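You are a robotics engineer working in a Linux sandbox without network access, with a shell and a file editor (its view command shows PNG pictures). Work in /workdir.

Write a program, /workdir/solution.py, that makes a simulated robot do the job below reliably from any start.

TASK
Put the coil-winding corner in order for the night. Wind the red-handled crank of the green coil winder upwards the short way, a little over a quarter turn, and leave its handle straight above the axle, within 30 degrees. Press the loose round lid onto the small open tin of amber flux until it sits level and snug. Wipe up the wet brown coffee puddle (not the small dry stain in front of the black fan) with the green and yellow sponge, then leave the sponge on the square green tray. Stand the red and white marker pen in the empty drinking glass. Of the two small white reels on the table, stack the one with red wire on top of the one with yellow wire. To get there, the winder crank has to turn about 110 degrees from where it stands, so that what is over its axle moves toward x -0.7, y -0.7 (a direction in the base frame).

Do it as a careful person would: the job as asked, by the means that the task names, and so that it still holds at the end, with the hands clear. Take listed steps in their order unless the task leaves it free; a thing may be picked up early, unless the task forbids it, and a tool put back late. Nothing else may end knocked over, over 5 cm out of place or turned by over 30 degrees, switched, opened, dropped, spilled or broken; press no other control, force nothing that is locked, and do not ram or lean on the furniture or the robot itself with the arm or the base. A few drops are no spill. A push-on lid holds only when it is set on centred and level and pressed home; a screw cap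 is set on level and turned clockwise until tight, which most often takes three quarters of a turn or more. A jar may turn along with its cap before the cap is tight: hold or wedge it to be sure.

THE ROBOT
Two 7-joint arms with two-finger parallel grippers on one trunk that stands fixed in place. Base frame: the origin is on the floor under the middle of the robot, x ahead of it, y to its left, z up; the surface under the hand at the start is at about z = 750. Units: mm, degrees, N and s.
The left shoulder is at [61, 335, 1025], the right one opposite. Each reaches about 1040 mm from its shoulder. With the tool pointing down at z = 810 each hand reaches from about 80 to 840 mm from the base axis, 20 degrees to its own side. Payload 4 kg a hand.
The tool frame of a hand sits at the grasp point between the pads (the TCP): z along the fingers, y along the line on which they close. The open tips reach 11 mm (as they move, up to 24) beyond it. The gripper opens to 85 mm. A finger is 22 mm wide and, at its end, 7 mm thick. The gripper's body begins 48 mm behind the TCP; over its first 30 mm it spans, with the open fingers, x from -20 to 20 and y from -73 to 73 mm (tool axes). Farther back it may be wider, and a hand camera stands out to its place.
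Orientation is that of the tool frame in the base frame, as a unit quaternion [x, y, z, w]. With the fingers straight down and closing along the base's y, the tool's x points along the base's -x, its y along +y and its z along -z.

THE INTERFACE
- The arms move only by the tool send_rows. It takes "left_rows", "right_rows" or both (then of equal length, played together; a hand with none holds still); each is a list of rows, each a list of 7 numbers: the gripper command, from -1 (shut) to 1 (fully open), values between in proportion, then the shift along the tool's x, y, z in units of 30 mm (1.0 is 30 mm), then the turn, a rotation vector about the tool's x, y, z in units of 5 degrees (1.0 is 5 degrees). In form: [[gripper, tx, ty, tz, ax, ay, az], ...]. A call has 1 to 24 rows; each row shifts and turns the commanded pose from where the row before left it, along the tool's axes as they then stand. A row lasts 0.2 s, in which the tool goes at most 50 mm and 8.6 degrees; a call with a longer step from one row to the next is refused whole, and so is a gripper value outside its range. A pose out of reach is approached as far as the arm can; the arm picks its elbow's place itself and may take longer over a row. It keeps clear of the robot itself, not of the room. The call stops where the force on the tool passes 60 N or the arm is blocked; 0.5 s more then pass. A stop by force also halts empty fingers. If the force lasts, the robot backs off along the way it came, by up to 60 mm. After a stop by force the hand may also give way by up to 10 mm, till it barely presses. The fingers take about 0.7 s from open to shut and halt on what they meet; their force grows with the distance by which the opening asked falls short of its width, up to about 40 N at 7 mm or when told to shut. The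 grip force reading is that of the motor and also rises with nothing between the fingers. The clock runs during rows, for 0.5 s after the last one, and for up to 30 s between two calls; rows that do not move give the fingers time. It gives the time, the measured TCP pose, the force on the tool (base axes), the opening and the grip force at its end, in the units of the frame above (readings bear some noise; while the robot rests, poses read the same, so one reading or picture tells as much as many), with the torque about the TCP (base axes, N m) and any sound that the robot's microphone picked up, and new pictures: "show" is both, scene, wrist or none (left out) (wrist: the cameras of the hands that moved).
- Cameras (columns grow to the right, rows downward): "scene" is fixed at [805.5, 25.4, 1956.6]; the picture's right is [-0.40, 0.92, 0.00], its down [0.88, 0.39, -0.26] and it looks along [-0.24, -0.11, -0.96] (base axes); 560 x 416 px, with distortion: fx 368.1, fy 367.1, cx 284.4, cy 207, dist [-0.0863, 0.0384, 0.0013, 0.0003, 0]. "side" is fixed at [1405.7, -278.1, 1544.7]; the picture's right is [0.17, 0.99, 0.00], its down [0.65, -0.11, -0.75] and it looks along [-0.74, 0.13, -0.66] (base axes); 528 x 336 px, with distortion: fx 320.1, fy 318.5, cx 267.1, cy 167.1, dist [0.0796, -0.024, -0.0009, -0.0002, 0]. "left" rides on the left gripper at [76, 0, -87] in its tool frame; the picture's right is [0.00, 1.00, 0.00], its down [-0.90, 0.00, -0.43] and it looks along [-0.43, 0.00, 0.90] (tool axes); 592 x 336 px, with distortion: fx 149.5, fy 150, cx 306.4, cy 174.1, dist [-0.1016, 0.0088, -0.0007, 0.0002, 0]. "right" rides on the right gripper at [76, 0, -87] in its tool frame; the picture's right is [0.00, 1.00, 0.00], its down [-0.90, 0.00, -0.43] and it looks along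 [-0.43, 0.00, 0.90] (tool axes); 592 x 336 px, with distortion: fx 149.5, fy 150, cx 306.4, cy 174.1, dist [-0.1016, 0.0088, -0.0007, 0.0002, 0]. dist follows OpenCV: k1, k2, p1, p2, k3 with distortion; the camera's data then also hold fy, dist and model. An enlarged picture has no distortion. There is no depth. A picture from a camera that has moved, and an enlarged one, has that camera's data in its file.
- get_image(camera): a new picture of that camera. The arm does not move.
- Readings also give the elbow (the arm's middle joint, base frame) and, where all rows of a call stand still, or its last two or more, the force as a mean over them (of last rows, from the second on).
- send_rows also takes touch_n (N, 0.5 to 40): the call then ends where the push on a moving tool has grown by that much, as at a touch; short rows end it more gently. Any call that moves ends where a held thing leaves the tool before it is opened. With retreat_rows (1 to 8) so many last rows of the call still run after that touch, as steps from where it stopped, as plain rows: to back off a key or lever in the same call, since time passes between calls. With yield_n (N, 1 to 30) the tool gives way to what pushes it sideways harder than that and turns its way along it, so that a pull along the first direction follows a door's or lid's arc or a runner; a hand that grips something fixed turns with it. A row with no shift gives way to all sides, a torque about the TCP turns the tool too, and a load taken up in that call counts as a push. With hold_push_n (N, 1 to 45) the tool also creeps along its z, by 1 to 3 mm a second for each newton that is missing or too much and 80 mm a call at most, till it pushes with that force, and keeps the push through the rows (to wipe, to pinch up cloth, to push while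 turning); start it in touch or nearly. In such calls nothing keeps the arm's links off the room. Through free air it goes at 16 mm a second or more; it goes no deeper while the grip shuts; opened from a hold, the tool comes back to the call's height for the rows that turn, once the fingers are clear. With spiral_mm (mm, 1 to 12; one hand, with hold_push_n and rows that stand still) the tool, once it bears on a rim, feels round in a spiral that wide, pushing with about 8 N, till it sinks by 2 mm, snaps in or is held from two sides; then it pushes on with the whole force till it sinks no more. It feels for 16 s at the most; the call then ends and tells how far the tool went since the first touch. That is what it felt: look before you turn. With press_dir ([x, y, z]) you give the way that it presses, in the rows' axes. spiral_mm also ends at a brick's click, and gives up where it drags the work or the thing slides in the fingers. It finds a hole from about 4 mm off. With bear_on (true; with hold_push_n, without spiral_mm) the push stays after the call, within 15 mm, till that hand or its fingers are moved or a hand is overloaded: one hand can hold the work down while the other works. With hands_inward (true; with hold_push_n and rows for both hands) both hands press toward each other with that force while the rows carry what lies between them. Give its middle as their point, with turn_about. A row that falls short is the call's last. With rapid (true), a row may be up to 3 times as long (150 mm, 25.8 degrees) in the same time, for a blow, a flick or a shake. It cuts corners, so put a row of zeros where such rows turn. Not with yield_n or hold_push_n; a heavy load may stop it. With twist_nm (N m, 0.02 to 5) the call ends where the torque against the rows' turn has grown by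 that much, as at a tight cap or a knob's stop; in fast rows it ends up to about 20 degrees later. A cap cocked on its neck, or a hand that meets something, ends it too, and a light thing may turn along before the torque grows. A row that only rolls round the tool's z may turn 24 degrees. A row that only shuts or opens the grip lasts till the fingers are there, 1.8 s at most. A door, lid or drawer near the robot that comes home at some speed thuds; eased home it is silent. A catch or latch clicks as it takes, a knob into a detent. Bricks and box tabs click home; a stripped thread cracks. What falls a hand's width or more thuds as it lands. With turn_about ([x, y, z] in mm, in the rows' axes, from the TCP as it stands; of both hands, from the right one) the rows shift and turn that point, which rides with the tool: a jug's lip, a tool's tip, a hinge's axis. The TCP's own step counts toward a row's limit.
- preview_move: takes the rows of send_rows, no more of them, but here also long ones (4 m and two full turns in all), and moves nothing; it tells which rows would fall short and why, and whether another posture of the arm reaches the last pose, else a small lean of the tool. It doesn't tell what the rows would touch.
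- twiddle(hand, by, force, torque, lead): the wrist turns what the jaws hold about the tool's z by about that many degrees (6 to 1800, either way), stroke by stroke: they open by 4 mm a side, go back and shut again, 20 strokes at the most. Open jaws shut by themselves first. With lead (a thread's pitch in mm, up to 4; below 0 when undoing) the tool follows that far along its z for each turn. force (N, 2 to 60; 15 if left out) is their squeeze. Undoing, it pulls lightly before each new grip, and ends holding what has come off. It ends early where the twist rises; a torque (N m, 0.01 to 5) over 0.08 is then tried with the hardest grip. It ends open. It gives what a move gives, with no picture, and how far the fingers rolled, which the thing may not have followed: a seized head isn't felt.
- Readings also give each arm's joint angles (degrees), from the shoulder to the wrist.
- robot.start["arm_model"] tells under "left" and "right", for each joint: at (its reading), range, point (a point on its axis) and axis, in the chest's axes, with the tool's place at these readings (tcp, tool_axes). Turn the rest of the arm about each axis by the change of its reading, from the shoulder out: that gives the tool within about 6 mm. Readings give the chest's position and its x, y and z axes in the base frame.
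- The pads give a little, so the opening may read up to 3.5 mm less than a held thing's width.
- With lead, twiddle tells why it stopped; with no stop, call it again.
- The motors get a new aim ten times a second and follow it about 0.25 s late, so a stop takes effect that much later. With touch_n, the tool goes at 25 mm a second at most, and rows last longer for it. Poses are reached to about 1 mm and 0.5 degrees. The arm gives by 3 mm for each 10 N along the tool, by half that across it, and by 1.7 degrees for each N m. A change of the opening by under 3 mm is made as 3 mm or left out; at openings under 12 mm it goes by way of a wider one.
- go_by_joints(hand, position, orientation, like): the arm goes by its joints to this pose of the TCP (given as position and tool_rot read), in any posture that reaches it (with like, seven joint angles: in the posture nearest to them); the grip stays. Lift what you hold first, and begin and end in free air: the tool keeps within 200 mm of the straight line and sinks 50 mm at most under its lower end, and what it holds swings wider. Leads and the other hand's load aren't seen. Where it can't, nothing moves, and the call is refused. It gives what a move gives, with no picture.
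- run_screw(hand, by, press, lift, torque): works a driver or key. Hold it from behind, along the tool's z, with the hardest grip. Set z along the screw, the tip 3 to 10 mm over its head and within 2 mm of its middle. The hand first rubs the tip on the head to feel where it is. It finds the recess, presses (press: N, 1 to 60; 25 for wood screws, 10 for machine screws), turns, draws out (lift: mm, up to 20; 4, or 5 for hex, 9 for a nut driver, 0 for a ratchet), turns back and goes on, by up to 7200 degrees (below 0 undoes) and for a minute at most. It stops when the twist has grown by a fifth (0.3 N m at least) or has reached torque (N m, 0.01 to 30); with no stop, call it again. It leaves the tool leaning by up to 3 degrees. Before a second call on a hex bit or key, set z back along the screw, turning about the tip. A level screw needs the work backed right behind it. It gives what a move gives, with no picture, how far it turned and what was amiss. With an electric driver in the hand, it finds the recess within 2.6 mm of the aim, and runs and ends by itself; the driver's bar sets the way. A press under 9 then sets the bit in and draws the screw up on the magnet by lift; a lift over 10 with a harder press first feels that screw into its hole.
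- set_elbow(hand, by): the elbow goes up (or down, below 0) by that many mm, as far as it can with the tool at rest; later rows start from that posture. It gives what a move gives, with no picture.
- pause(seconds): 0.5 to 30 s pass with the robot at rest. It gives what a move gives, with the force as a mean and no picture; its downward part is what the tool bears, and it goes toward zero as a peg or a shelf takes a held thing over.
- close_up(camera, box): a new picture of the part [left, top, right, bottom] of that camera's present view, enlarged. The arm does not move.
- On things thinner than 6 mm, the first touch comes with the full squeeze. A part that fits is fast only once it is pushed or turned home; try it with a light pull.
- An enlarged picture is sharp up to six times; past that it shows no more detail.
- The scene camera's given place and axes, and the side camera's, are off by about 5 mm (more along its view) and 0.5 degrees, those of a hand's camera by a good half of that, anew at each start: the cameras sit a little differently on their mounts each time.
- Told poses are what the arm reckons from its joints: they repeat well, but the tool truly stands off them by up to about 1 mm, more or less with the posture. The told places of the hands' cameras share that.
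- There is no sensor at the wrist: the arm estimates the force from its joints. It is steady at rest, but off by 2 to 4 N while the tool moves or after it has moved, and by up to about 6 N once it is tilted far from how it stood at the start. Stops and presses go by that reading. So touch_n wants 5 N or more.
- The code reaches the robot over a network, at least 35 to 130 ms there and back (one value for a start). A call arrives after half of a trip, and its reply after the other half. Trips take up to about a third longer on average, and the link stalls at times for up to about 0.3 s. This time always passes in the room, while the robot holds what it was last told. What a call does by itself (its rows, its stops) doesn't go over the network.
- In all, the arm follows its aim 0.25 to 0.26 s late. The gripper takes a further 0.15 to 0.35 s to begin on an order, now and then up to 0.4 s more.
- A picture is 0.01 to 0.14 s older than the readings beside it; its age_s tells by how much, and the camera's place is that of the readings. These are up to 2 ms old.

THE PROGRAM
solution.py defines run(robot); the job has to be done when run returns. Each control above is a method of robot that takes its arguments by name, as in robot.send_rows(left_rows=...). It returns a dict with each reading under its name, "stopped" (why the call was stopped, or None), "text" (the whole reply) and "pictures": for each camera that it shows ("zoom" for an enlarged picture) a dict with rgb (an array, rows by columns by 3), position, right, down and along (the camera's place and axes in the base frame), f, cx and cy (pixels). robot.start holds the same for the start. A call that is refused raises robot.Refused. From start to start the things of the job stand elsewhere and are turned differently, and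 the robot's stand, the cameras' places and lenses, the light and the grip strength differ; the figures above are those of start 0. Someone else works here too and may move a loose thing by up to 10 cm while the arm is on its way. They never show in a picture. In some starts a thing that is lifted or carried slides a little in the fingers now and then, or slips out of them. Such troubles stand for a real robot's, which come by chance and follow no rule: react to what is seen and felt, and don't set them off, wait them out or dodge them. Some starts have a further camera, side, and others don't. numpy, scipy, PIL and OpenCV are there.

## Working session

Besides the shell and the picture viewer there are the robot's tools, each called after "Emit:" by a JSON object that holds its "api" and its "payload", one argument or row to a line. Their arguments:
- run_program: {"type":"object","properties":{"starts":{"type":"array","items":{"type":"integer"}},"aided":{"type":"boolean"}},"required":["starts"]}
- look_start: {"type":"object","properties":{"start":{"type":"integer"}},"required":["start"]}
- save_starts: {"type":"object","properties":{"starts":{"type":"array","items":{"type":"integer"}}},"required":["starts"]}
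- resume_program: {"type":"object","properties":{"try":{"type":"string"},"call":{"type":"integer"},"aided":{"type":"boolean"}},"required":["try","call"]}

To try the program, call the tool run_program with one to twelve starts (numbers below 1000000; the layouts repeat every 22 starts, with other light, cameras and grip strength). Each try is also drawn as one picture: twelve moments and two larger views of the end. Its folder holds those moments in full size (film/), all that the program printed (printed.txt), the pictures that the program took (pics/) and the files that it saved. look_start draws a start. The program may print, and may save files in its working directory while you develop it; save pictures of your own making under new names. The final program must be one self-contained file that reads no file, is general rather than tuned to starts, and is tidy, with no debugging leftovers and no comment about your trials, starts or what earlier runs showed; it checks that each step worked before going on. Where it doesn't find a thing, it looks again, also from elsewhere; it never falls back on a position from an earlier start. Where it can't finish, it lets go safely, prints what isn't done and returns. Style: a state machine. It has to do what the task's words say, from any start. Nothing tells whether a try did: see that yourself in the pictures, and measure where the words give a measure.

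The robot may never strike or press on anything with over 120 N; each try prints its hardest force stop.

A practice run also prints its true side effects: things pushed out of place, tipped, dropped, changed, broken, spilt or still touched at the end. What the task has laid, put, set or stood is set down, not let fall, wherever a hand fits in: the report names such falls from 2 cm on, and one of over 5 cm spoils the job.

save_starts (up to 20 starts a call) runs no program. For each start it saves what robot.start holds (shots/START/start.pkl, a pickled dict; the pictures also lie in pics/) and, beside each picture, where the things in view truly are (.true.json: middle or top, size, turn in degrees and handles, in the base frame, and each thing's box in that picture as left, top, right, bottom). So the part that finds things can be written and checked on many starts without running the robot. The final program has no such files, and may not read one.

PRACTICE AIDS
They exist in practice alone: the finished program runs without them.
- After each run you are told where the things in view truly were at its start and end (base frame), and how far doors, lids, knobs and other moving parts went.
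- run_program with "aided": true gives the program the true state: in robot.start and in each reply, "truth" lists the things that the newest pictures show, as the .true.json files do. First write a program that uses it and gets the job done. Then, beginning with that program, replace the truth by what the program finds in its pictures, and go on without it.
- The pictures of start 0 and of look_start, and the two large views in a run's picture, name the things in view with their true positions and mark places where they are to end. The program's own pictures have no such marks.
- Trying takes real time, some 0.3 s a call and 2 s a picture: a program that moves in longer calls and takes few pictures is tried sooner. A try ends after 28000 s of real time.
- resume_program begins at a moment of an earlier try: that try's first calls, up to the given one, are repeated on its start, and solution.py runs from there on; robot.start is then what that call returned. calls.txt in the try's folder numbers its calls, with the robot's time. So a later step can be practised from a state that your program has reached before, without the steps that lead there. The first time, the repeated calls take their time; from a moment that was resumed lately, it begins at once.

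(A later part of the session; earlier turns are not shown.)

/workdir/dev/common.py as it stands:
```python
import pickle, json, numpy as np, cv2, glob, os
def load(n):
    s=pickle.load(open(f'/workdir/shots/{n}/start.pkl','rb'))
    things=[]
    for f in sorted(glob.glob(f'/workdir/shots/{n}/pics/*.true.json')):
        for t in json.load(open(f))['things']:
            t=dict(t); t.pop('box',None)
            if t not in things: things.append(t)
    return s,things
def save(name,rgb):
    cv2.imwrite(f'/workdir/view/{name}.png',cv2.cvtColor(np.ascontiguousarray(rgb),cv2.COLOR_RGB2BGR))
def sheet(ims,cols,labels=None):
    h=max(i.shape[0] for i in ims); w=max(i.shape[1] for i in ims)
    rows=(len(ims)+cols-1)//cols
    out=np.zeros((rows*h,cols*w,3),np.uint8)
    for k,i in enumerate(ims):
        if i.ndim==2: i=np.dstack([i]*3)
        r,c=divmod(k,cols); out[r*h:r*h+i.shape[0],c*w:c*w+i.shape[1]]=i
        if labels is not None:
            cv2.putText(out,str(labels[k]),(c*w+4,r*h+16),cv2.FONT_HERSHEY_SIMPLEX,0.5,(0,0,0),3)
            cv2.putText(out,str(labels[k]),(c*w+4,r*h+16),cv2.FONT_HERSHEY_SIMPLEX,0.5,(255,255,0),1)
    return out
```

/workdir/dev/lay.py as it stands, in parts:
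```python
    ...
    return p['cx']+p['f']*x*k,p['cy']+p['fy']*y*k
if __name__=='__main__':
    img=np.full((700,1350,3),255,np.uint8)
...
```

View /workdir/view/z.png

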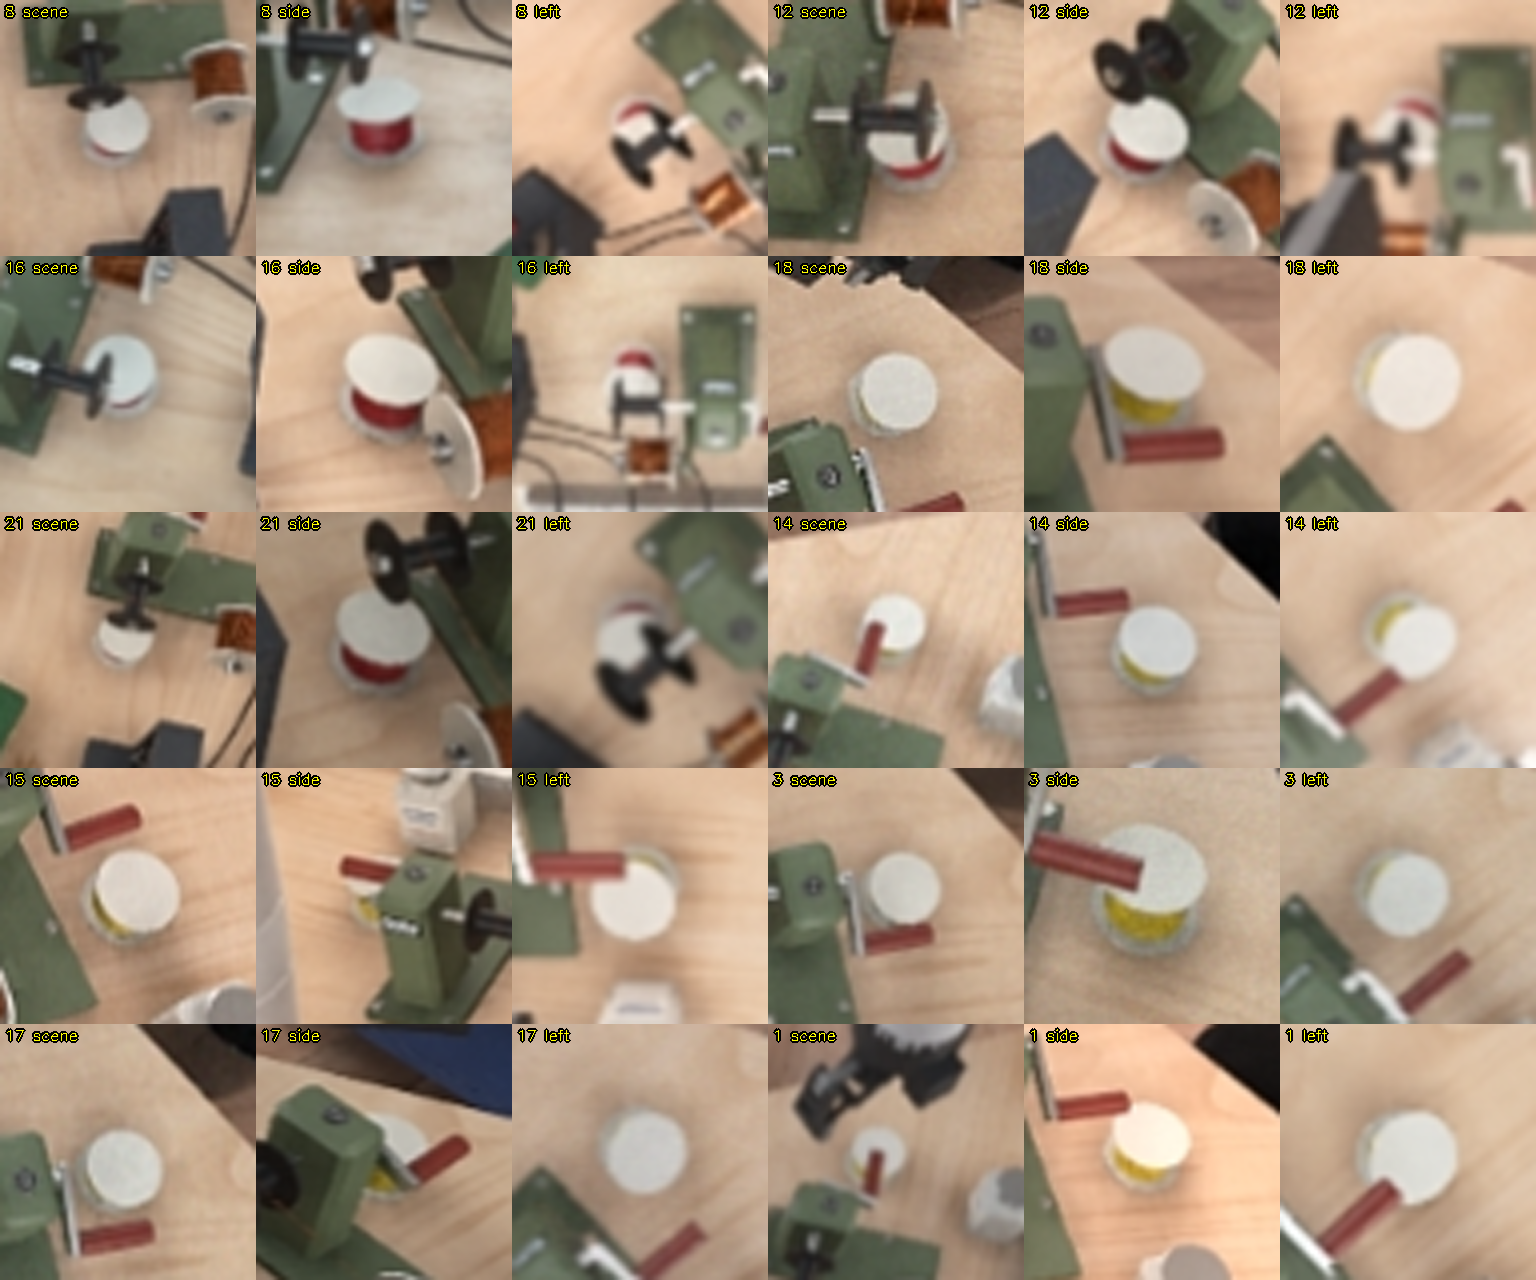

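```bash
cd /workdir; cat > dev/xp.py <<'EOF'
"""experiment helpers"""
import numpy as np, cv2, pickle
from scipy.spatial.transform import Rotation as Rot
DOWN=np.diag([-1.,1.,-1.])
def rz(a): return Rot.from_euler('z',a,degrees=True).as_matrix()
def att(spin,tilt=0,toward=0):
    t=np.radians(tilt)*np.array([np.sin(np.radians(toward)),-np.cos(np.radians(toward)),0])
    return Rot.from_rotvec(t).as_matrix()@rz(spin)@DOWN
def split(R):
    z=R[:,2]; h=np.hypot(z[0],z[1]); a=np.arctan2(h,-z[2])
    t=np.array([z[1],-z[0],0])*(a/h if h>1e-9 else 0)
    M=Rot.from_rotvec(-t).as_matrix()@R@DOWN
    return t,np.degrees(np.arctan2(M[1,0],M[0,0]))
def wrap(a): return (a+180)%360-180
class Hand:
    def __init__(s,robot,name,st): s.r=robot; s.n=name; s.st=st; s.g=1.0
    def get(s,k): return s.st['r'][f'{s.n}_{k}']
    @property
    def p(s): return np.array(s.get('position'))
    @property
    def R(s): return Rot.from_quat(s.get('tool_rot')).as_matrix()
    def send(s,rows,**kw):
        for i in range(0,len(rows),24):
            r=s.r.send_rows(**{s.n+'_rows':[[float(x) for x in w] for w in rows[i:i+24]]},**kw); s.st['r']=r
            if r['stopped']: print('   stopped:',r['stopped']); break
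        return r
    def rows(s,poses):
        p,R=s.p,s.R; out=[]
        for q,Q in poses:
            out.append([s.g,*(R.T@(q-p)/30),*(Rot.from_matrix(R.T@Q).as_rotvec(degrees=True)/5)]); p,R=q,Q
        return out
    def line(s,p0,R0,p1,R1,step=35,extra=0):
        t0,s0=split(R0); t1,s1=split(R1); ds=wrap(s1-s0)+extra
        n=int(max(1,np.ceil(max(np.linalg.norm(p1-p0)/step,(abs(ds)+np.degrees(np.linalg.norm(t1-t0)))/7.5))))
        return [(p0+(p1-p0)*k,Rot.from_rotvec(t0+(t1-t0)*k).as_matrix()@rz(s0+ds*k)@DOWN) for k in np.arange(1,n+1)/n]
    def go(s,p,R=None,step=35,auto=True,**kw):
        p=np.array(p,float); R=s.R if R is None else R
        extra=0
        if auto:
            ds=wrap(split(R)[1]-split(s.R)[1]); q7=s.get('joint angles')[6]
            sh=np.array([61,335 if s.n=='left' else -335])
            az=lambda q:np.degrees(np.arctan2(q[1]-sh[1],q[0]-sh[0]))
            e=q7-ds+wrap(az(p)-az(s.p))
            if abs(ds)>10: extra=360 if e>178 else -360 if e<-178 else 0
        r=s.send(s.rows(s.line(s.p,s.R,p,R,step,extra)),**kw)
        s.log('go',p,R); return r
    def log(s,w,p=None,R=None):
        e='' if p is None else f'err {np.round(s.p-p,1)} {np.degrees(Rot.from_matrix(s.R.T@R).magnitude()):.1f}'
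        print(f"{s.n[0]} {w} t={s.st['r']['t']} p={s.p} {e} F={s.get('contact_force')} w={s.get('grip_width')} ff={s.get('finger_force')} q={np.round(s.get('joint angles')).astype(int)}")
    def grip(s,w,n=1,**kw):
        s.g=float(np.clip(w/42.5-1,-1,1)); r=s.send([[s.g,0,0,0,0,0,0]]*n,**kw); s.log(f'grip {w}'); return r
def proj(p,P):
    d=np.array(P,float)-p['position']; x,y,z=d@p['right'],d@p['down'],d@p['along']; x=x/z;y=y/z
    k1,k2=p['dist'][:2] if 'dist' in p else (0,0); r2=x*x+y*y;k=1+k1*r2+k2*r2*r2
    return p['cx']+p['f']*x*k,p['cy']+p.get('fy',p['f'])*y*k
class W:
    def __init__(s,robot):
        s.r=robot; s.st={'r':robot.start}; s.L=Hand(robot,'left',s.st); s.R=Hand(robot,'right',s.st); s.T=robot.start.get('truth',[]); s.k=0
        for h in (s.L,s.R):
            if h.get('finger_force')>5: h.g=-1.0
    def thing(s,n,k=0): return [t for t in s.T if t['name']==n][k]
    def zoom(s,cam,P,half,tag=''):
        if cam in('left','right'):
            h=s.L if cam=='left' else s.R
            p=dict(position=h.p+h.R@[76,0,-87],right=h.R@[0,1,0],down=h.R@[-.9026,0,-.4305],along=h.R@[-.4305,0,.9026],f=149.5,fy=150,cx=306.4,cy=174.1,dist=[-.1016,.0088]); w,hh=592,336
        else: p=s.r.start['pictures'][cam]; hh,w=p['rgb'].shape[:2]
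        u,v=proj(p,P); a=half*p['f']/((np.array(P)-p['position'])@p['along']); b=a*hh/w
        r=s.r.close_up(camera=cam,box=[int(max(0,u-a)),int(max(0,v-b)),int(min(w,u+a)),int(min(hh,v+b))])
        z=r['pictures']['zoom']; s.k+=1
        pickle.dump(dict(pic=z,truth=r.get('truth'),cam=cam,state={k:v for k,v in s.st['r'].items() if k not in('pictures','truth','text')}),open(f'z{s.k:02d}_{tag}.pkl','wb'))
        if r.get('truth'): s.last=r['truth']
        return z
    def bench(s):
        c=s.thing('winder crank'); o=np.array(c['pivot']); v=-np.array(c['axis']); v/=np.linalg.norm(v); u=np.array([v[1],-v[0],0.])
        return o,u,v
EOF
cat > solution.py <<'EOF'
import sys; sys.path.insert(0,'/workdir/dev')
from xp import *
def run(robot):
    w=W(robot); L,R=w.L,w.R
    o,u,v=w.bench(); yaw=np.degrees(np.arctan2(u[1],u[0])); Z=np.array([0,0,1.])
    # gripper pictures
    R.go([450,-60,1000],att(0)); L.go([400,330,1000],att(0))
    R.send([[1,0,0,0,0,0,0]]); R.log('still')
    R.go([450,-60,1000],att(0))
    L.go([470,230,1000],att(-90,80,-90)); w.zoom('left',R.p+[0,0,100],290,'grip_open')
    R.go([450,-60,1000],att(90)); w.zoom('left',R.p+[0,0,100],290,'grip_open90')
    R.grip(58); w.zoom('left',R.p+[0,0,100],290,'grip58')
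    R.grip(0); w.zoom('left',R.p+[0,0,100],290,'grip0')
    L.go([400,330,1050],att(0))
    R.go([600,-120,830],att(90))
    for wd in (0,18,40,58,85):
        R.grip(wd); R.go([600,-120,782]); R.go([600,-120,750],step=2,touch_n=5); r=robot.pause(seconds=0.6); w.st['r']=r; R.log('rest'); R.go([600,-120,790])
    R.go([430,-400,1050],att(0))
    c=o+u*60-v*10
    L.go(o+u*110+Z*170-v*50,att(yaw)); w.zoom('left',c-Z*40,230,'top')
    L.go(o+u*0+Z*170-v*140,att(yaw)); w.zoom('left',c-Z*40-v*150,300,'top2')
    L.go(o-u*170+Z*40-v*20,att(yaw,50,yaw)); w.zoom('left',o-Z*30,190,'front')
    L.go(o-u*190+Z*70-v*200,att(yaw,50,yaw)); w.zoom('left',o-v*250,250,'fanfront')
    L.go(o-u*100+Z*170,att(yaw-90))
    L.go(o+u*40+Z*60+v*220,att(yaw-90,45,yaw-90)); w.zoom('left',c-Z*30,220,'side')
    w.zoom('side',o-v*260+u*45,170,'fan'); w.zoom('scene',o-v*260+u*45,170,'fan')
EOF
cat > dev/zs.py <<'EOF'
import sys
from common import *
d=sorted(glob.glob('/workdir/runs/*'))[-1] if sys.argv[1]=='-' else '/workdir/runs/'+sys.argv[1]
fs=sorted(glob.glob(d+'/z*.pkl'))
if len(sys.argv)>3: fs=[f for f in fs if any(k in os.path.basename(f) for k in sys.argv[3:])]
save('z',sheet([pickle.load(open(f,'rb'))['pic']['rgb'] for f in fs],int(sys.argv[2]),[os.path.basename(f)[:-4] for f in fs]))
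EOF
```

```text
(no output)
```

Emit:
{"api": "run_program", "payload": {
  "starts": [20],
  "aided": true
}}

```text
start 20: the program ran to its end; ended at 107 s after 66 calls; force stops 0; side effects: station is still touched; sponge was laid on the spill, not wiped over it; picture: runs/004_start20/film.png
truly, at the start (base frame, mm): winder crank middle [606.0, 263.0, 839.0], turned to 70.0 degrees (shut 0.0, open 360.0); flux tin middle [496.0, -34.0, 761.0], turned 172.0 degrees; sponge middle [516.0, 76.0, 766.0]; pin tray middle [390.0, -171.0, 760.0], turned 20.0 degrees; marker pen middle [394.0, -528.0, 759.0], turned -27.0 degrees; rinsing glass middle [363.0, -423.0, 796.0], turned -89.0 degrees; wire reel middle [514.0, 216.0, 768.0], turned -4.0 degrees; wire reel middle [449.0, 350.0, 768.0], turned -133.0 degrees; soldering station heater switch middle [603.0, -138.0, 829.0], turned to 8.0 degrees (shut 8.0, open -8.0); heat dial middle [605.0, -192.0, 834.0], turned to -60.0 degrees (shut -120.0, open 120.0); fan rotor middle [646.0, 10.0, 842.0], turned to 0.0 degrees (shut 0.0, open 360.0); counter reset button middle [595.0, 280.0, 876.0], slid to -0.0 (shut 0.0, open 2.0); soldering iron cord middle [511.0, -175.0, 757.0]; fume fan switch middle [598.0, 10.0, 780.0], turned to 8.0 degrees (shut 8.0, open -8.0); flux tin lid middle [310.0, -50.0, 754.0], turned -90.0 degrees; fume fan middle [635.0, 10.0, 829.0], turned -90.0 degrees
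truly, at the end (base frame, mm): winder crank middle [606.0, 263.0, 839.0], turned to 70.0 degrees (shut 0.0, open 360.0); flux tin middle [496.0, -34.0, 761.0], turned 172.0 degrees; sponge middle [516.0, 76.0, 766.0]; pin tray middle [390.0, -171.0, 760.0], turned 20.0 degrees; marker pen middle [394.0, -528.0, 759.0], turned -27.0 degrees; rinsing glass middle [363.0, -423.0, 796.0], turned -89.0 degrees; wire reel middle [514.0, 216.0, 768.0], turned -4.0 degrees; wire reel middle [449.0, 350.0, 768.0], turned -133.0 degrees; soldering station power switch middle [587.0, -140.0, 786.0], turned to 8.0 degrees (shut 8.0, open -8.0); soldering station heater switch middle [614.0, -138.0, 829.0], turned to 8.0 degrees (shut 8.0, open -8.0); soldering iron cord middle [513.0, -174.0, 757.0]; heat dial middle [613.0, -192.0, 834.0], turned to -60.0 degrees (shut -120.0, open 120.0); soldering station middle [643.0, -176.0, 787.0], turned -93.0 degrees; fume fan switch middle [598.0, 10.0, 780.0], turned to 8.0 degrees (shut 8.0, open -8.0); soldering iron middle [604.0, -295.0, 790.0], turned -90.0 degrees; fume fan middle [635.0, 10.0, 829.0], turned -90.0 degrees
truly, parts that move: winder crank turns from 0 (shut) to 360 (open) degrees: 70 at the start, 70 to 70 on the way, 70 at the end; soldering station heater switch turns from 8 (shut) to -8 (open) degrees: 8 at the start, 8 to 8 on the way, 8 at the end; heat dial turns from -120 (shut) to 120 (open) degrees: -60 at the start, -60 to -60 on the way, -60 at the end; fan rotor turns from 0 (shut) to 360 (open) degrees: 0 at the start, 0 to 0 on the way, 0 at the end; counter reset button slides from 0 (shut) to 2 (open) mm: -0 at the start, -0 to -0 on the way, -0 at the end; fume fan switch turns from 8 (shut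) to -8 (open) degrees: 8 at the start, 8 to 8 on the way, 8 at the end; soldering station power switch turns from 8 (shut) to -8 (open) degrees: 8 at the start, 8 to 8 on the way, 8 at the end
58.0 ff=0.0 q=[  -7   93 -116   87   94  117  176]
r go t=71.4 p=[ 527.3 -124.5  841. ] err [-72.7  -4.5  59. ] 0.6 F=[0.8, 0.5, 0.5] w=58.0 ff=0.0 q=[  -7   93 -116   87   94  117  175]
   stopped: stopped in row 5 (right hand): the force on the tool changed by as much as was asked; the commanded pose now lies on the row's line, as far along as the tool got
r go t=76.7 p=[ 537.6 -130.3  818.3] err [-62.4 -10.3  68.3] 2.2 F=[0.1, -0.4, -1.0] w=57.7 ff=0.1 q=[ -10   90 -106   86   90  108  175]
r rest t=77.9 p=[ 537.5 -130.2  818.3]  F=[0.2, -0.7, -1.0] w=58.0 ff=0.1 q=[ -10   90 -106   86   90  108  175]
r go t=78.7 p=[ 537.7 -130.3  818.3] err [-62.3 -10.3  28.3] 0.2 F=[-3.2, -0.7, 0.9] w=57.7 ff=0.0 q=[ -10   91 -108   86   91  109  175]
r grip 85 t=80.1 p=[ 536.5 -129.   815.9]  F=[-5.6, 3.1, -2.5] w=84.5 ff=0.1 q=[  -9   91 -108   86   91  109  176]
r go t=80.9 p=[ 537.5 -129.4  815.8] err [-62.5  -9.4  33.8] 0.4 F=[-5.7, 4.3, 0.0] w=85.3 ff=0.0 q=[ -10   90 -107   86   90  108  175]
   stopped: stopped in row 5 (right hand): the force on the tool changed by as much as was asked; the commanded pose now lies on the row's line, as far along as the tool got
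r go t=82.5 p=[ 538.4 -129.8  815. ] err [-61.6  -9.8  65. ] 0.8 F=[-3.8, -0.8, -0.3] w=85.5 ff=0.0 q=[ -10   90 -107   86   91  108  175]
r rest t=83.7 p=[ 538.4 -129.7  815. ]  F=[-3.9, -0.7, -0.1] w=85.5 ff=0.1 q=[ -10   90 -107   86   91  108  175]
r go t=84.5 p=[ 539.7 -129.7  814.6] err [-60.3  -9.7  24.6] 0.2 F=[-5.8, 0.3, 1.4] w=85.5 ff=0.1 q=[ -10   91 -108   86   92  109  175]
r go t=86.1 p=[ 539.8 -129.7  814.6] err [ 109.8  270.3 -235.4] 71.0 F=[-6.0, -0.2, 1.6] w=85.5 ff=0.0 q=[ -10   91 -108   86   92  109  175]
l go t=89.1 p=[ 700.8  230.6 1014.9] err [ 0.8  0.6 -0.1] 0.2 F=[0.9, 0.1, 2.2] w=85.3 ff=0.1 q=[  21   57   59   29  -48  105 -175]
l go t=90.8 p=[ 589.  140. 1015.] err [-1.  0.  0.] 0.3 F=[-1.9, -0.2, 3.0] w=85.3 ff=0.0 q=[  47   46   64   62  -40   92 -174]
l go t=95.2 p=[452.4 236.4 909.8] err [ 32.4 -23.6  24.8] 9.6 F=[1.8, 2.6, 2.1] w=85.3 ff=0.2 q=[  33   12    9  145  -44  -20 -158]
l go t=97.9 p=[400.1  81.  914.9] err [ 0.1  1.  -0.1] 0.2 F=[-0.2, 1.6, 2.6] w=85.3 ff=0.1 q=[  51   25  -21  137  -85  -54 -154]
l go t=102.9 p=[ 489.8  280.  1014.6] err [-0.2  0.  -0.4] 0.2 F=[-0.8, -1.6, 2.2] w=85.3 ff=0.0 q=[ -36   36  -73   88 -145  -81   51]
l go t=106.1 p=[630.2 500.  907.4] err [0.2 0.  2.4] 0.5 F=[-1.8, 0.7, 2.5] w=85.3 ff=0.1 q=[ -49   79  -77   36 -151 -101   99]
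```

```bash
cd /workdir/dev; head -24 ../runs/004_start20/printed.txt | cut -c1-190; python3 zs.py - 3
```

```text
r go t=1.2 p=[ 449.7  -60.2 1000.4] err [-0.3 -0.2  0.4] 0.1 F=[0.7, 0.9, 0.3] w=85.3 ff=0.0 q=[ 20  27 -22  83  10  73 136]
l go t=3.0 p=[ 399.8  330.5 1000. ] err [-0.2  0.5  0. ] 0.3 F=[-0.7, -1.6, 1.6] w=85.3 ff=0.0 q=[-50  16 -61 106  15  67 164]
r still t=3.8 p=[ 449.6  -60.1 1000.4]  F=[0.6, 0.7, -0.3] w=85.3 ff=0.1 q=[ 20  26 -22  83  10  73 136]
r go t=4.6 p=[450.6 -60.4 999.3] err [ 0.6 -0.4 -0.7] 0.0 F=[0.0, 1.2, -0.2] w=85.3 ff=0.2 q=[ 20  27 -22  83  10  73 136]
l go t=15.3 p=[470.3 230.3 999. ] err [ 0.3  0.3 -1. ] 0.1 F=[-0.8, 2.7, 5.6] w=85.3 ff=0.1 q=[-37  46 -15 104 -57  86 -32]
r go t=18.6 p=[449.8 -60.7 999.7] err [-0.2 -0.7 -0.3] 3.1 F=[1.6, 0.1, -1.1] w=85.3 ff=0.0 q=[   1   72 -117   82   74  118  175]
r grip 58 t=20.1 p=[449.4 -60.3 999.8]  F=[1.2, 0.9, -0.5] w=58.5 ff=0.0 q=[   1   72 -116   82   74  118  175]
r grip 0 t=21.7 p=[449.4 -60.3 999.8]  F=[1.2, 0.9, -0.5] w=0.0 ff=15.6 q=[   1   72 -116   82   74  118  175]
l go t=27.8 p=[ 400.2  329.8 1050.5] err [ 0.2 -0.2  0.5] 0.3 F=[-1.1, -1.2, 1.1] w=85.3 ff=0.1 q=[  37    5   41  102   -4   75 -175]
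r go t=28.6 p=[454.4 -62.4 990.8] err [-145.6   57.6  160.8] 3.1 F=[-0.1, 1.1, -0.6] w=0.0 ff=16.6 q=[   1   74 -117   83   75  118  176]
r grip 0 t=29.4 p=[454.1 -62.4 991.3]  F=[0.2, 1.1, -0.6] w=0.0 ff=16.1 q=[   1   74 -117   83   75  118  176]
r go t=30.3 p=[458.3 -65.4 982.4] err [-141.7   54.6  200.4] 0.7 F=[0.6, 1.3, -0.4] w=0.0 ff=15.9 q=[   0   75 -117   84   76  117  175]
r go t=44.0 p=[490.4 -84.9 906.3] err [-109.6   35.1  156.3] 3.0 F=[1.2, 0.5, 0.5] w=0.0 ff=16.3 q=[  -2   85 -117   89   87  117  176]
r rest t=45.2 p=[490.5 -84.9 906.5]  F=[1.2, 0.5, 0.6] w=0.0 ff=15.9 q=[  -2   85 -117   89   87  117  176]
r go t=46.0 p=[491.9 -86.5 903.4] err [-108.1   33.5  113.4] 0.5 F=[1.5, 0.3, -0.1] w=0.0 ff=16.5 q=[  -3   86 -117   89   87  117  175]
r grip 18 t=47.2 p=[492.  -86.5 903.5]  F=[1.5, 0.4, -0.1] w=17.9 ff=0.2 q=[  -3   86 -117   89   87  117  175]
r go t=48.0 p=[493.9 -87.7 900.1] err [-106.1   32.3  118.1] 0.5 F=[1.5, 1.4, -0.4] w=17.9 ff=0.1 q=[  -3   86 -118   89   88  117  175]
r go t=58.1 p=[ 516.7 -119.7  860.6] err [-83.3   0.3 110.6] 6.7 F=[0.8, 0.0, -0.9] w=17.9 ff=0.0 q=[  -6   91 -116   87   91  117  175]
r rest t=59.3 p=[ 516.7 -119.7  860.7]  F=[0.8, 0.0, -0.9] w=17.9 ff=0.1 q=[  -6   91 -116   87   91  117  175]
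r go t=60.1 p=[ 517.7 -120.3  860.5] err [-82.3  -0.3  70.5] 0.0 F=[1.7, 0.3, -0.3] w=17.9 ff=0.1 q=[  -6   91 -116   87   91  117  176]
r grip 40 t=61.5 p=[ 517.5 -119.9  859.5]  F=[0.4, 0.8, 0.4] w=40.0 ff=0.0 q=[  -6   91 -116   87   91  117  175]
r go t=62.3 p=[ 517.6 -119.9  859.5] err [-82.4   0.1  77.5] 0.0 F=[0.4, 0.8, 0.5] w=40.0 ff=0.1 q=[  -6   91 -116   87   91  117  175]
r go t=67.3 p=[ 525.2 -123.5  842.7] err [-74.8  -3.5  92.7] 1.6 F=[0.6, 0.9, -0.1] w=40.0 ff=0.1 q=[  -7   93 -117   87   94  117  175]
r rest t=68.6 p=[ 525.4 -123.7  843.1]  F=[0.6, 0.8, -0.1] w=40.0 ff=0.1 q=[  -7   93 -117   87   94  117  175]
```

View /workdir/view/z.png

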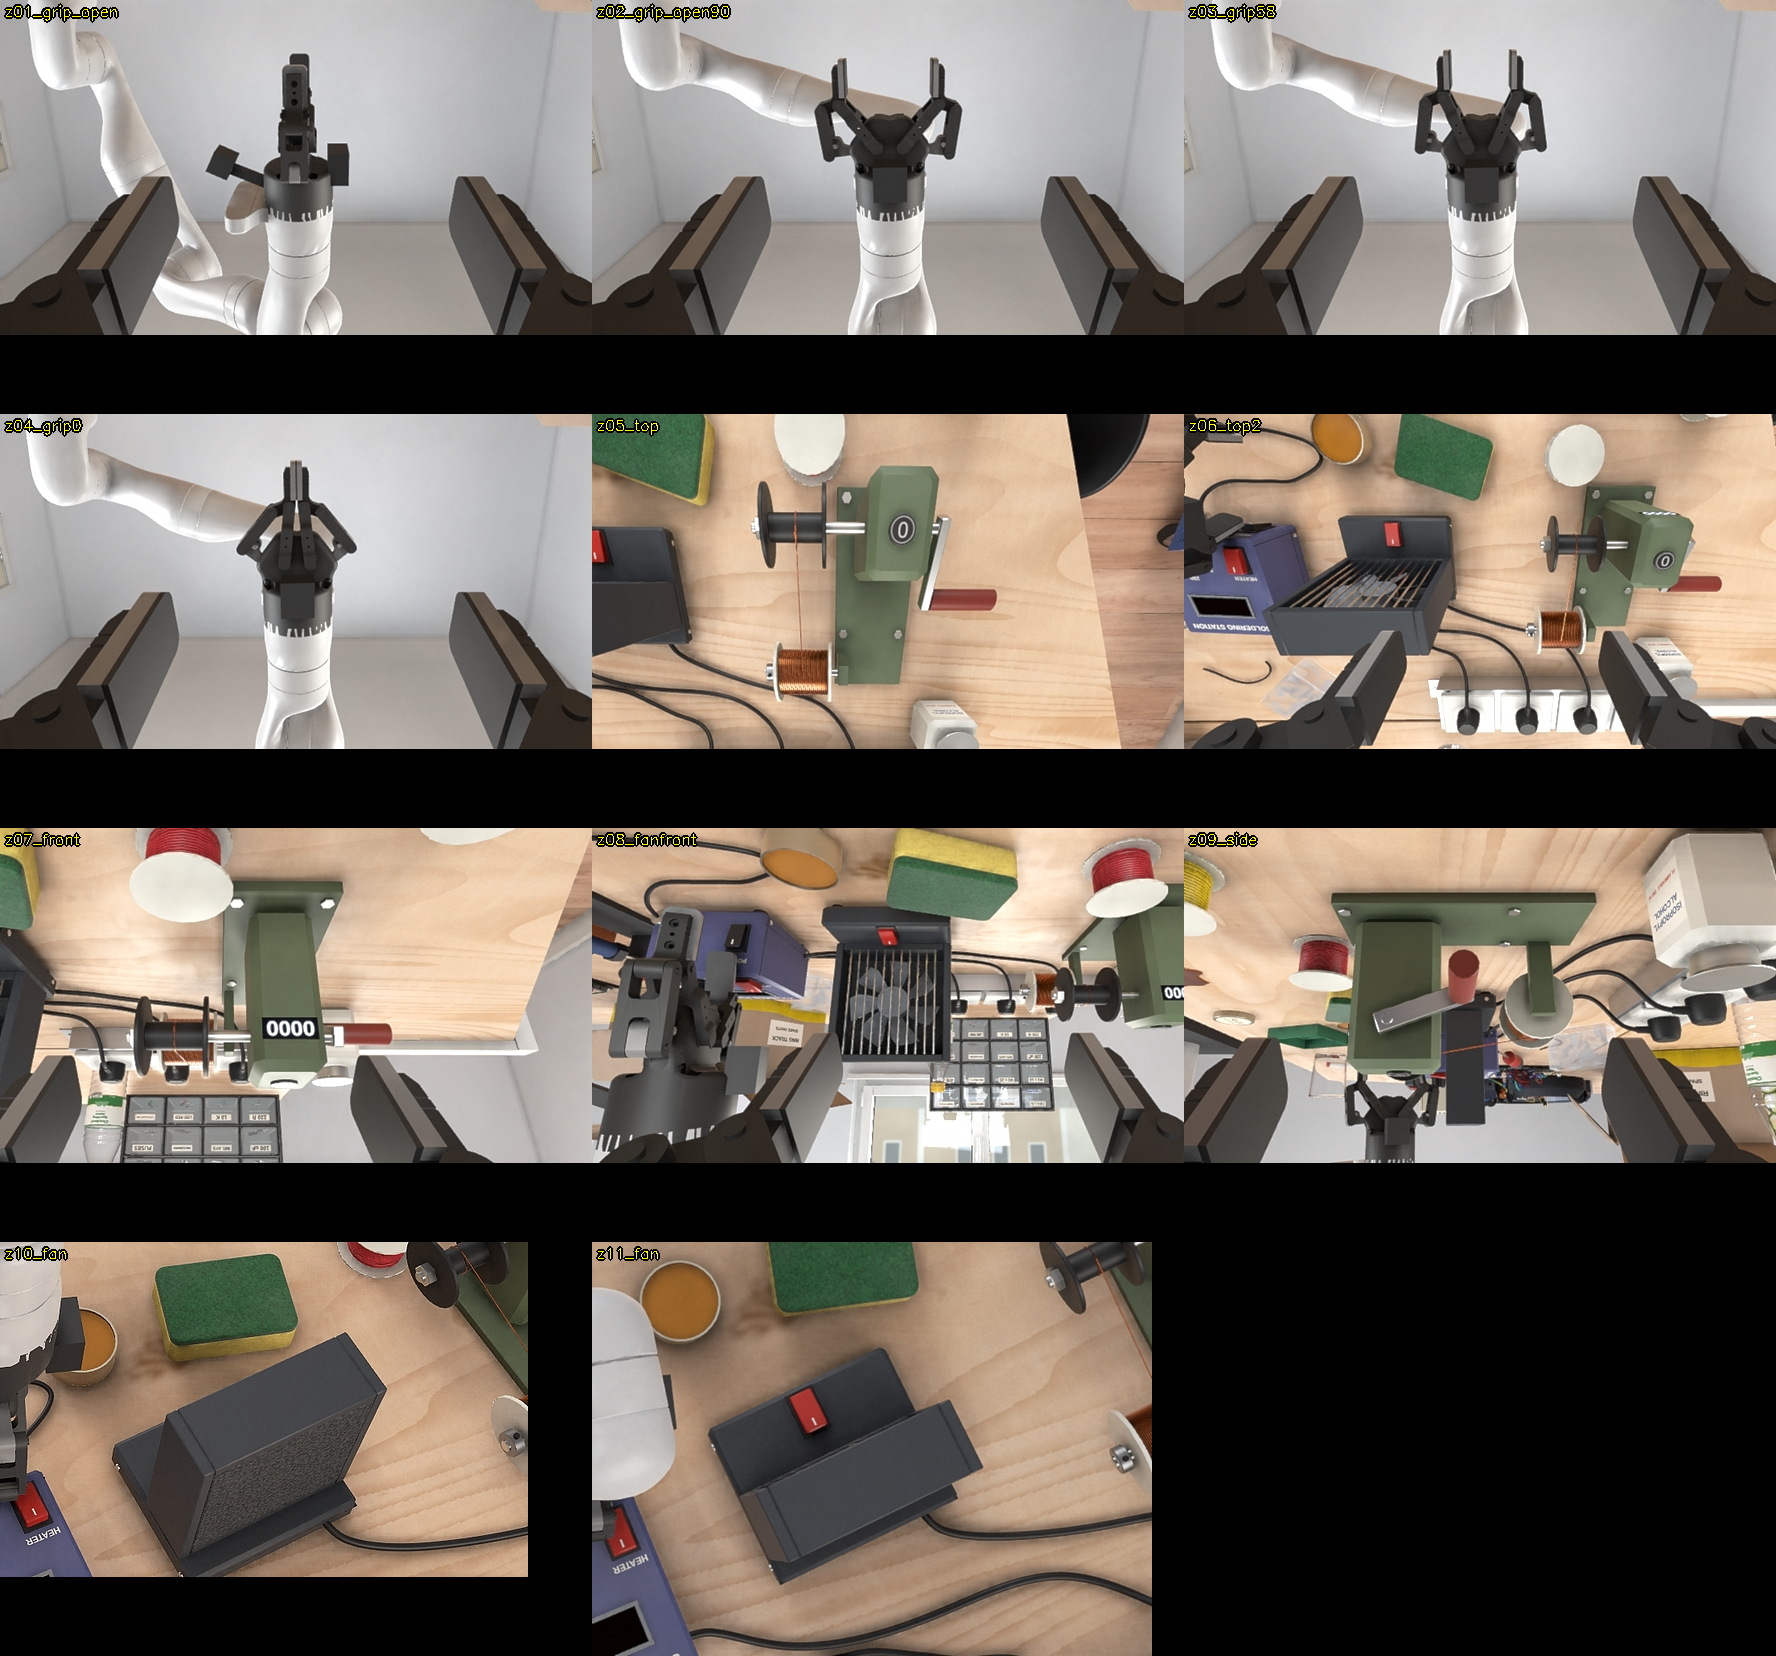

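```bash
cd /workdir/dev; cat > rect.py <<'EOF'
from common import *
from xp import proj, Rot
def rect(pic,O,a,b,ra,rb,sc=2.0,grid=20):
    A,B=np.meshgrid(np.arange(ra[0],ra[1],1/sc),np.arange(rb[0],rb[1],1/sc))
    P=O+A[...,None]*a+B[...,None]*b
    u,v=proj(pic,P); im=cv2.remap(pic['rgb'],u.astype(np.float32),v.astype(np.float32),cv2.INTER_CUBIC)
    im=(255*(im/255.)**0.6).astype(np.uint8); g=im.copy()
    for x in range(int(np.ceil(ra[0]/grid)*grid),int(ra[1]),grid):
        X=int((x-ra[0])*sc); cv2.line(g,(X,0),(X,9999),(0,0,255),1); cv2.putText(im,str(x),(X-10,im.shape[0]-4),0,0.33,(255,0,0))
    for y in range(int(np.ceil(rb[0]/grid)*grid),int(rb[1]),grid):
        Y=int((y-rb[0])*sc); cv2.line(g,(0,Y),(9999,Y),(0,0,255),1); cv2.putText(im,str(y),(0,Y+3),0,0.33,(255,0,0))
    return cv2.addWeighted(im,0.8,g,0.2,0)
def Z(run,k): return pickle.load(open(glob.glob(f'/workdir/runs/{run}*/z{k:02d}*.pkl')[0],'rb'))
if __name__=='__main__':
    ims=[]
    for k in (1,2,3,4):
        z=Z('004',k); s=z['state']; p=np.array(s['right_position']); R=Rot.from_quat(s['right_tool_rot']).as_matrix()
        ims.append(rect(z['pic'],p,R[:,0] if k==1 else R[:,1],R[:,2],(-100,110),(-240,40)))
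        print(R.T@(z['pic']['position']-p))
    save('z',sheet(ims,4))
    o=np.array([590,280,0.]);X,Y,Zz=np.eye(3)
    ims=[rect(Z('004',5)['pic'],o+Zz*845,X,Y,(-60,170),(-130,110),2.3),rect(Z('004',5)['pic'],o+Zz*760,X,Y,(-60,170),(-130,110),2.3),rect(Z('004',6)['pic'],o+Zz*760,X,Y,(-60,170),(-130,110),2.3),
      rect(Z('004',7)['pic'],o+Zz*750,Y,Zz,(-130,110),(-10,150),2.3),rect(Z('004',9)['pic'],o+Zz*750+Y*20,X,Zz,(-60,170),(-10,150),2.3),rect(Z('004',9)['pic'],o+Zz*750+Y*42,X,Zz,(-60,170),(-10,150),2.3)]
    save('z2',sheet(ims,3))
EOF
python3 rect.py
```

```text
[-19.9 388.9  60.3]
[-3.90365561e+02  1.83135800e-01  6.09373046e+01]
[-3.90054056e+02 -6.76677119e-02  5.99637296e+01]
[-3.90054056e+02 -6.76677119e-02  5.99637296e+01]
```

View /workdir/view/z.png

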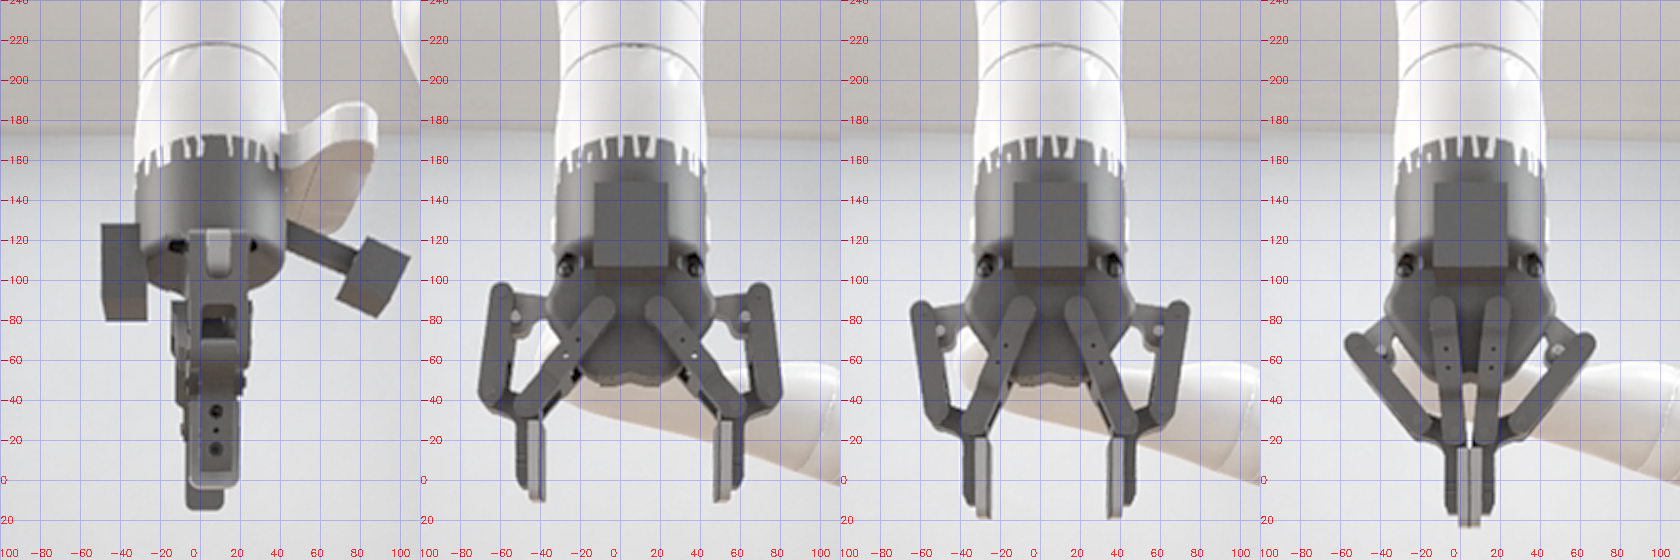

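View /workdir/view/z2.png

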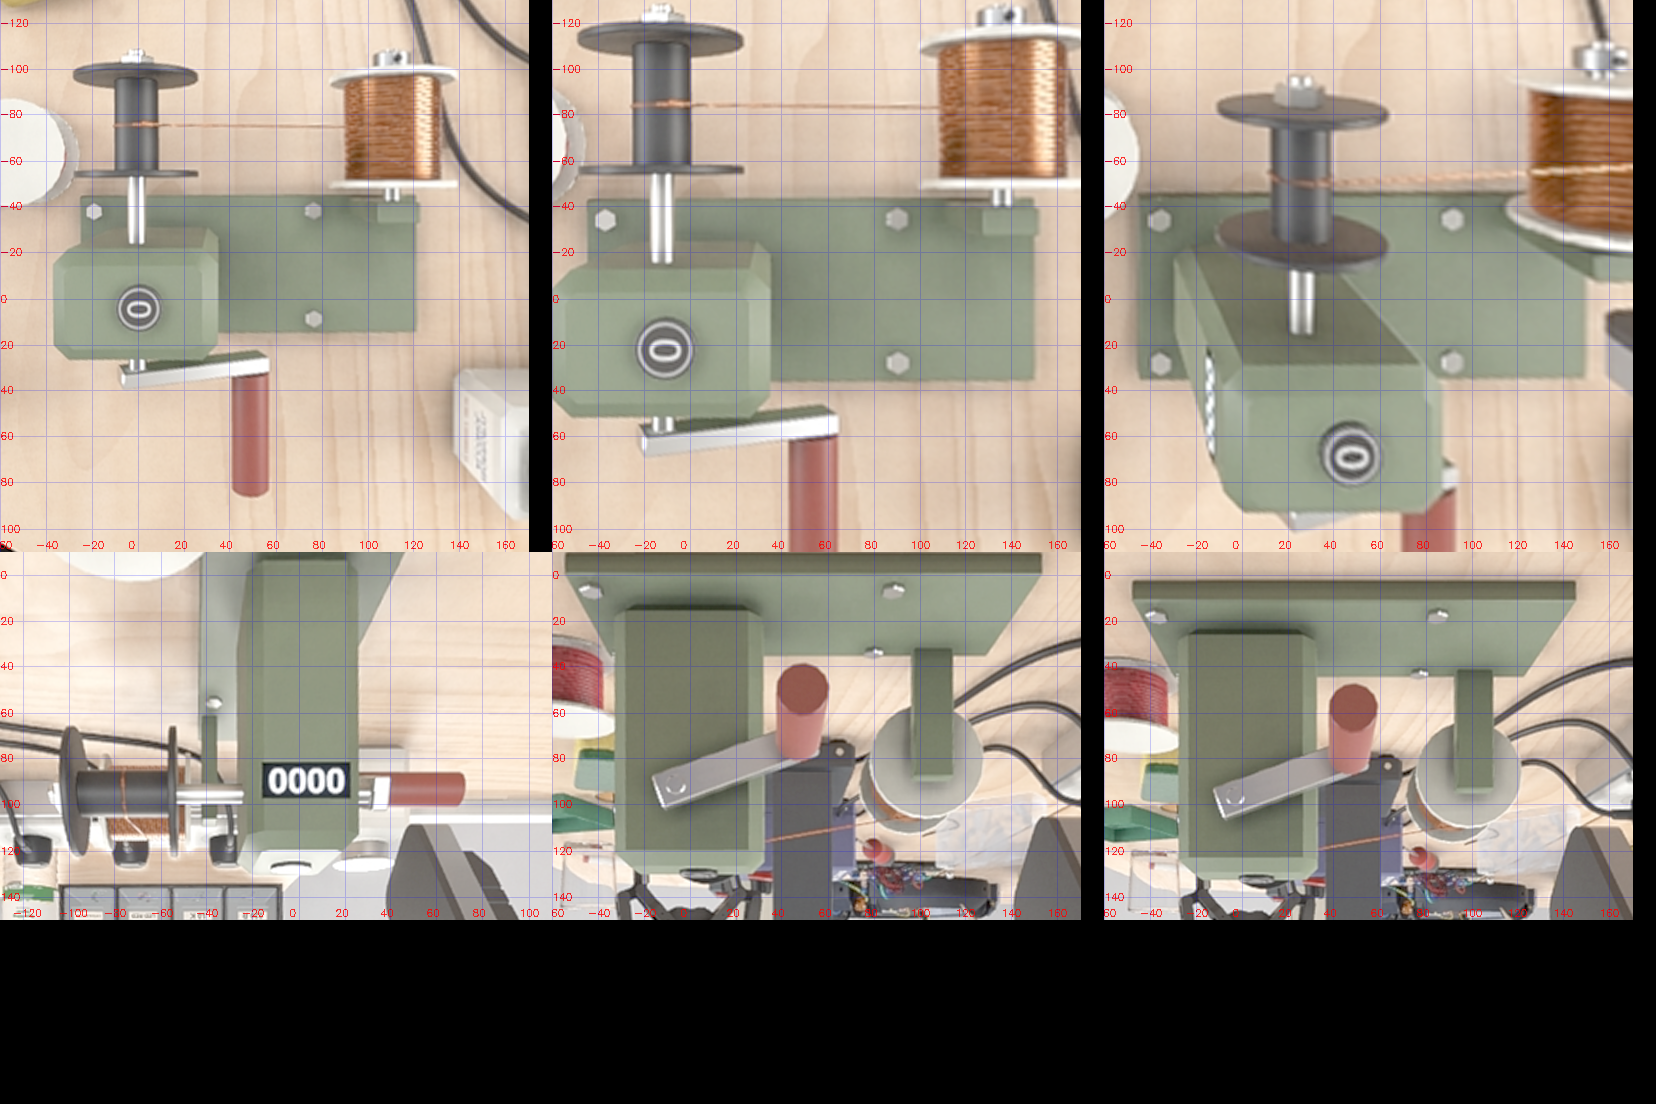

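```bash
cd /workdir/dev; python3 -c "
from common import *
from xp import Rot
np.set_printoptions(suppress=True,precision=2,linewidth=150)
s,T=load(5)
for h in ('left','right'):
    m=s['arm_model'][h]; A=np.array(m['axis']);P=np.vstack([m['point'],m['tcp']]);R=np.array(m['tool_axes']).T
    for j in range(7):
        M=Rot.from_rotvec(-np.radians(m['at'][j])*A[j]/np.linalg.norm(A[j])).as_matrix()
        A[j+1:]=A[j+1:]@M.T; P[j+1:]=(P[j+1:]-P[j])@M.T+P[j]; R=M@R
    print(np.hstack([A,P[:7]]),P[7],R)
from rect import rect
p=s['pictures']
save('z',sheet([rect(p['scene'],np.array([0,0,897.]),np.array([0,1.,0]),np.array([1.,0,0]),(-500,500),(-200,300),0.8,50),rect(p['left'],np.array([0,0,897.]),np.array([0,1.,0]),np.array([1.,0,0]),(-500,500),(-200,300),0.8,50)],2))
"
```

```text
[[   0.      0.     -1.     60.    330.   -128.4 ]
 [   0.      1.      0.     60.01  335.35    0.  ]
 [   0.      0.      1.     60.03  341.8   210.37]
 [   0.      1.     -0.     60.09  335.44  420.76]
 [   0.      0.      1.     60.09  329.04  629.23]
 [   0.      1.     -0.     60.06  328.9   735.12]
 [   0.     -0.      1.     60.06  328.71  902.62]] [  60.03  328.69 1044.62] [[-1. -0.  0.]
 [ 0. -1. -0.]
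 [ 0. -0.  1.]]
[[   0.      0.      1.     60.   -330.   -128.4 ]
 [  -0.      1.      0.     59.97 -335.32    0.  ]
 [   0.     -0.     -1.     60.02 -341.75  210.38]
 [   0.      1.     -0.     60.   -335.43  420.79]
 [   0.     -0.     -1.     60.   -329.03  629.24]
 [   0.      1.     -0.     60.03 -328.78  735.18]
 [  -0.     -0.     -1.     60.   -328.63  902.68]] [  59.96 -328.68 1044.68] [[-1. -0.  0.]
 [ 0. -1.  0.]
 [ 0.  0.  1.]]
```

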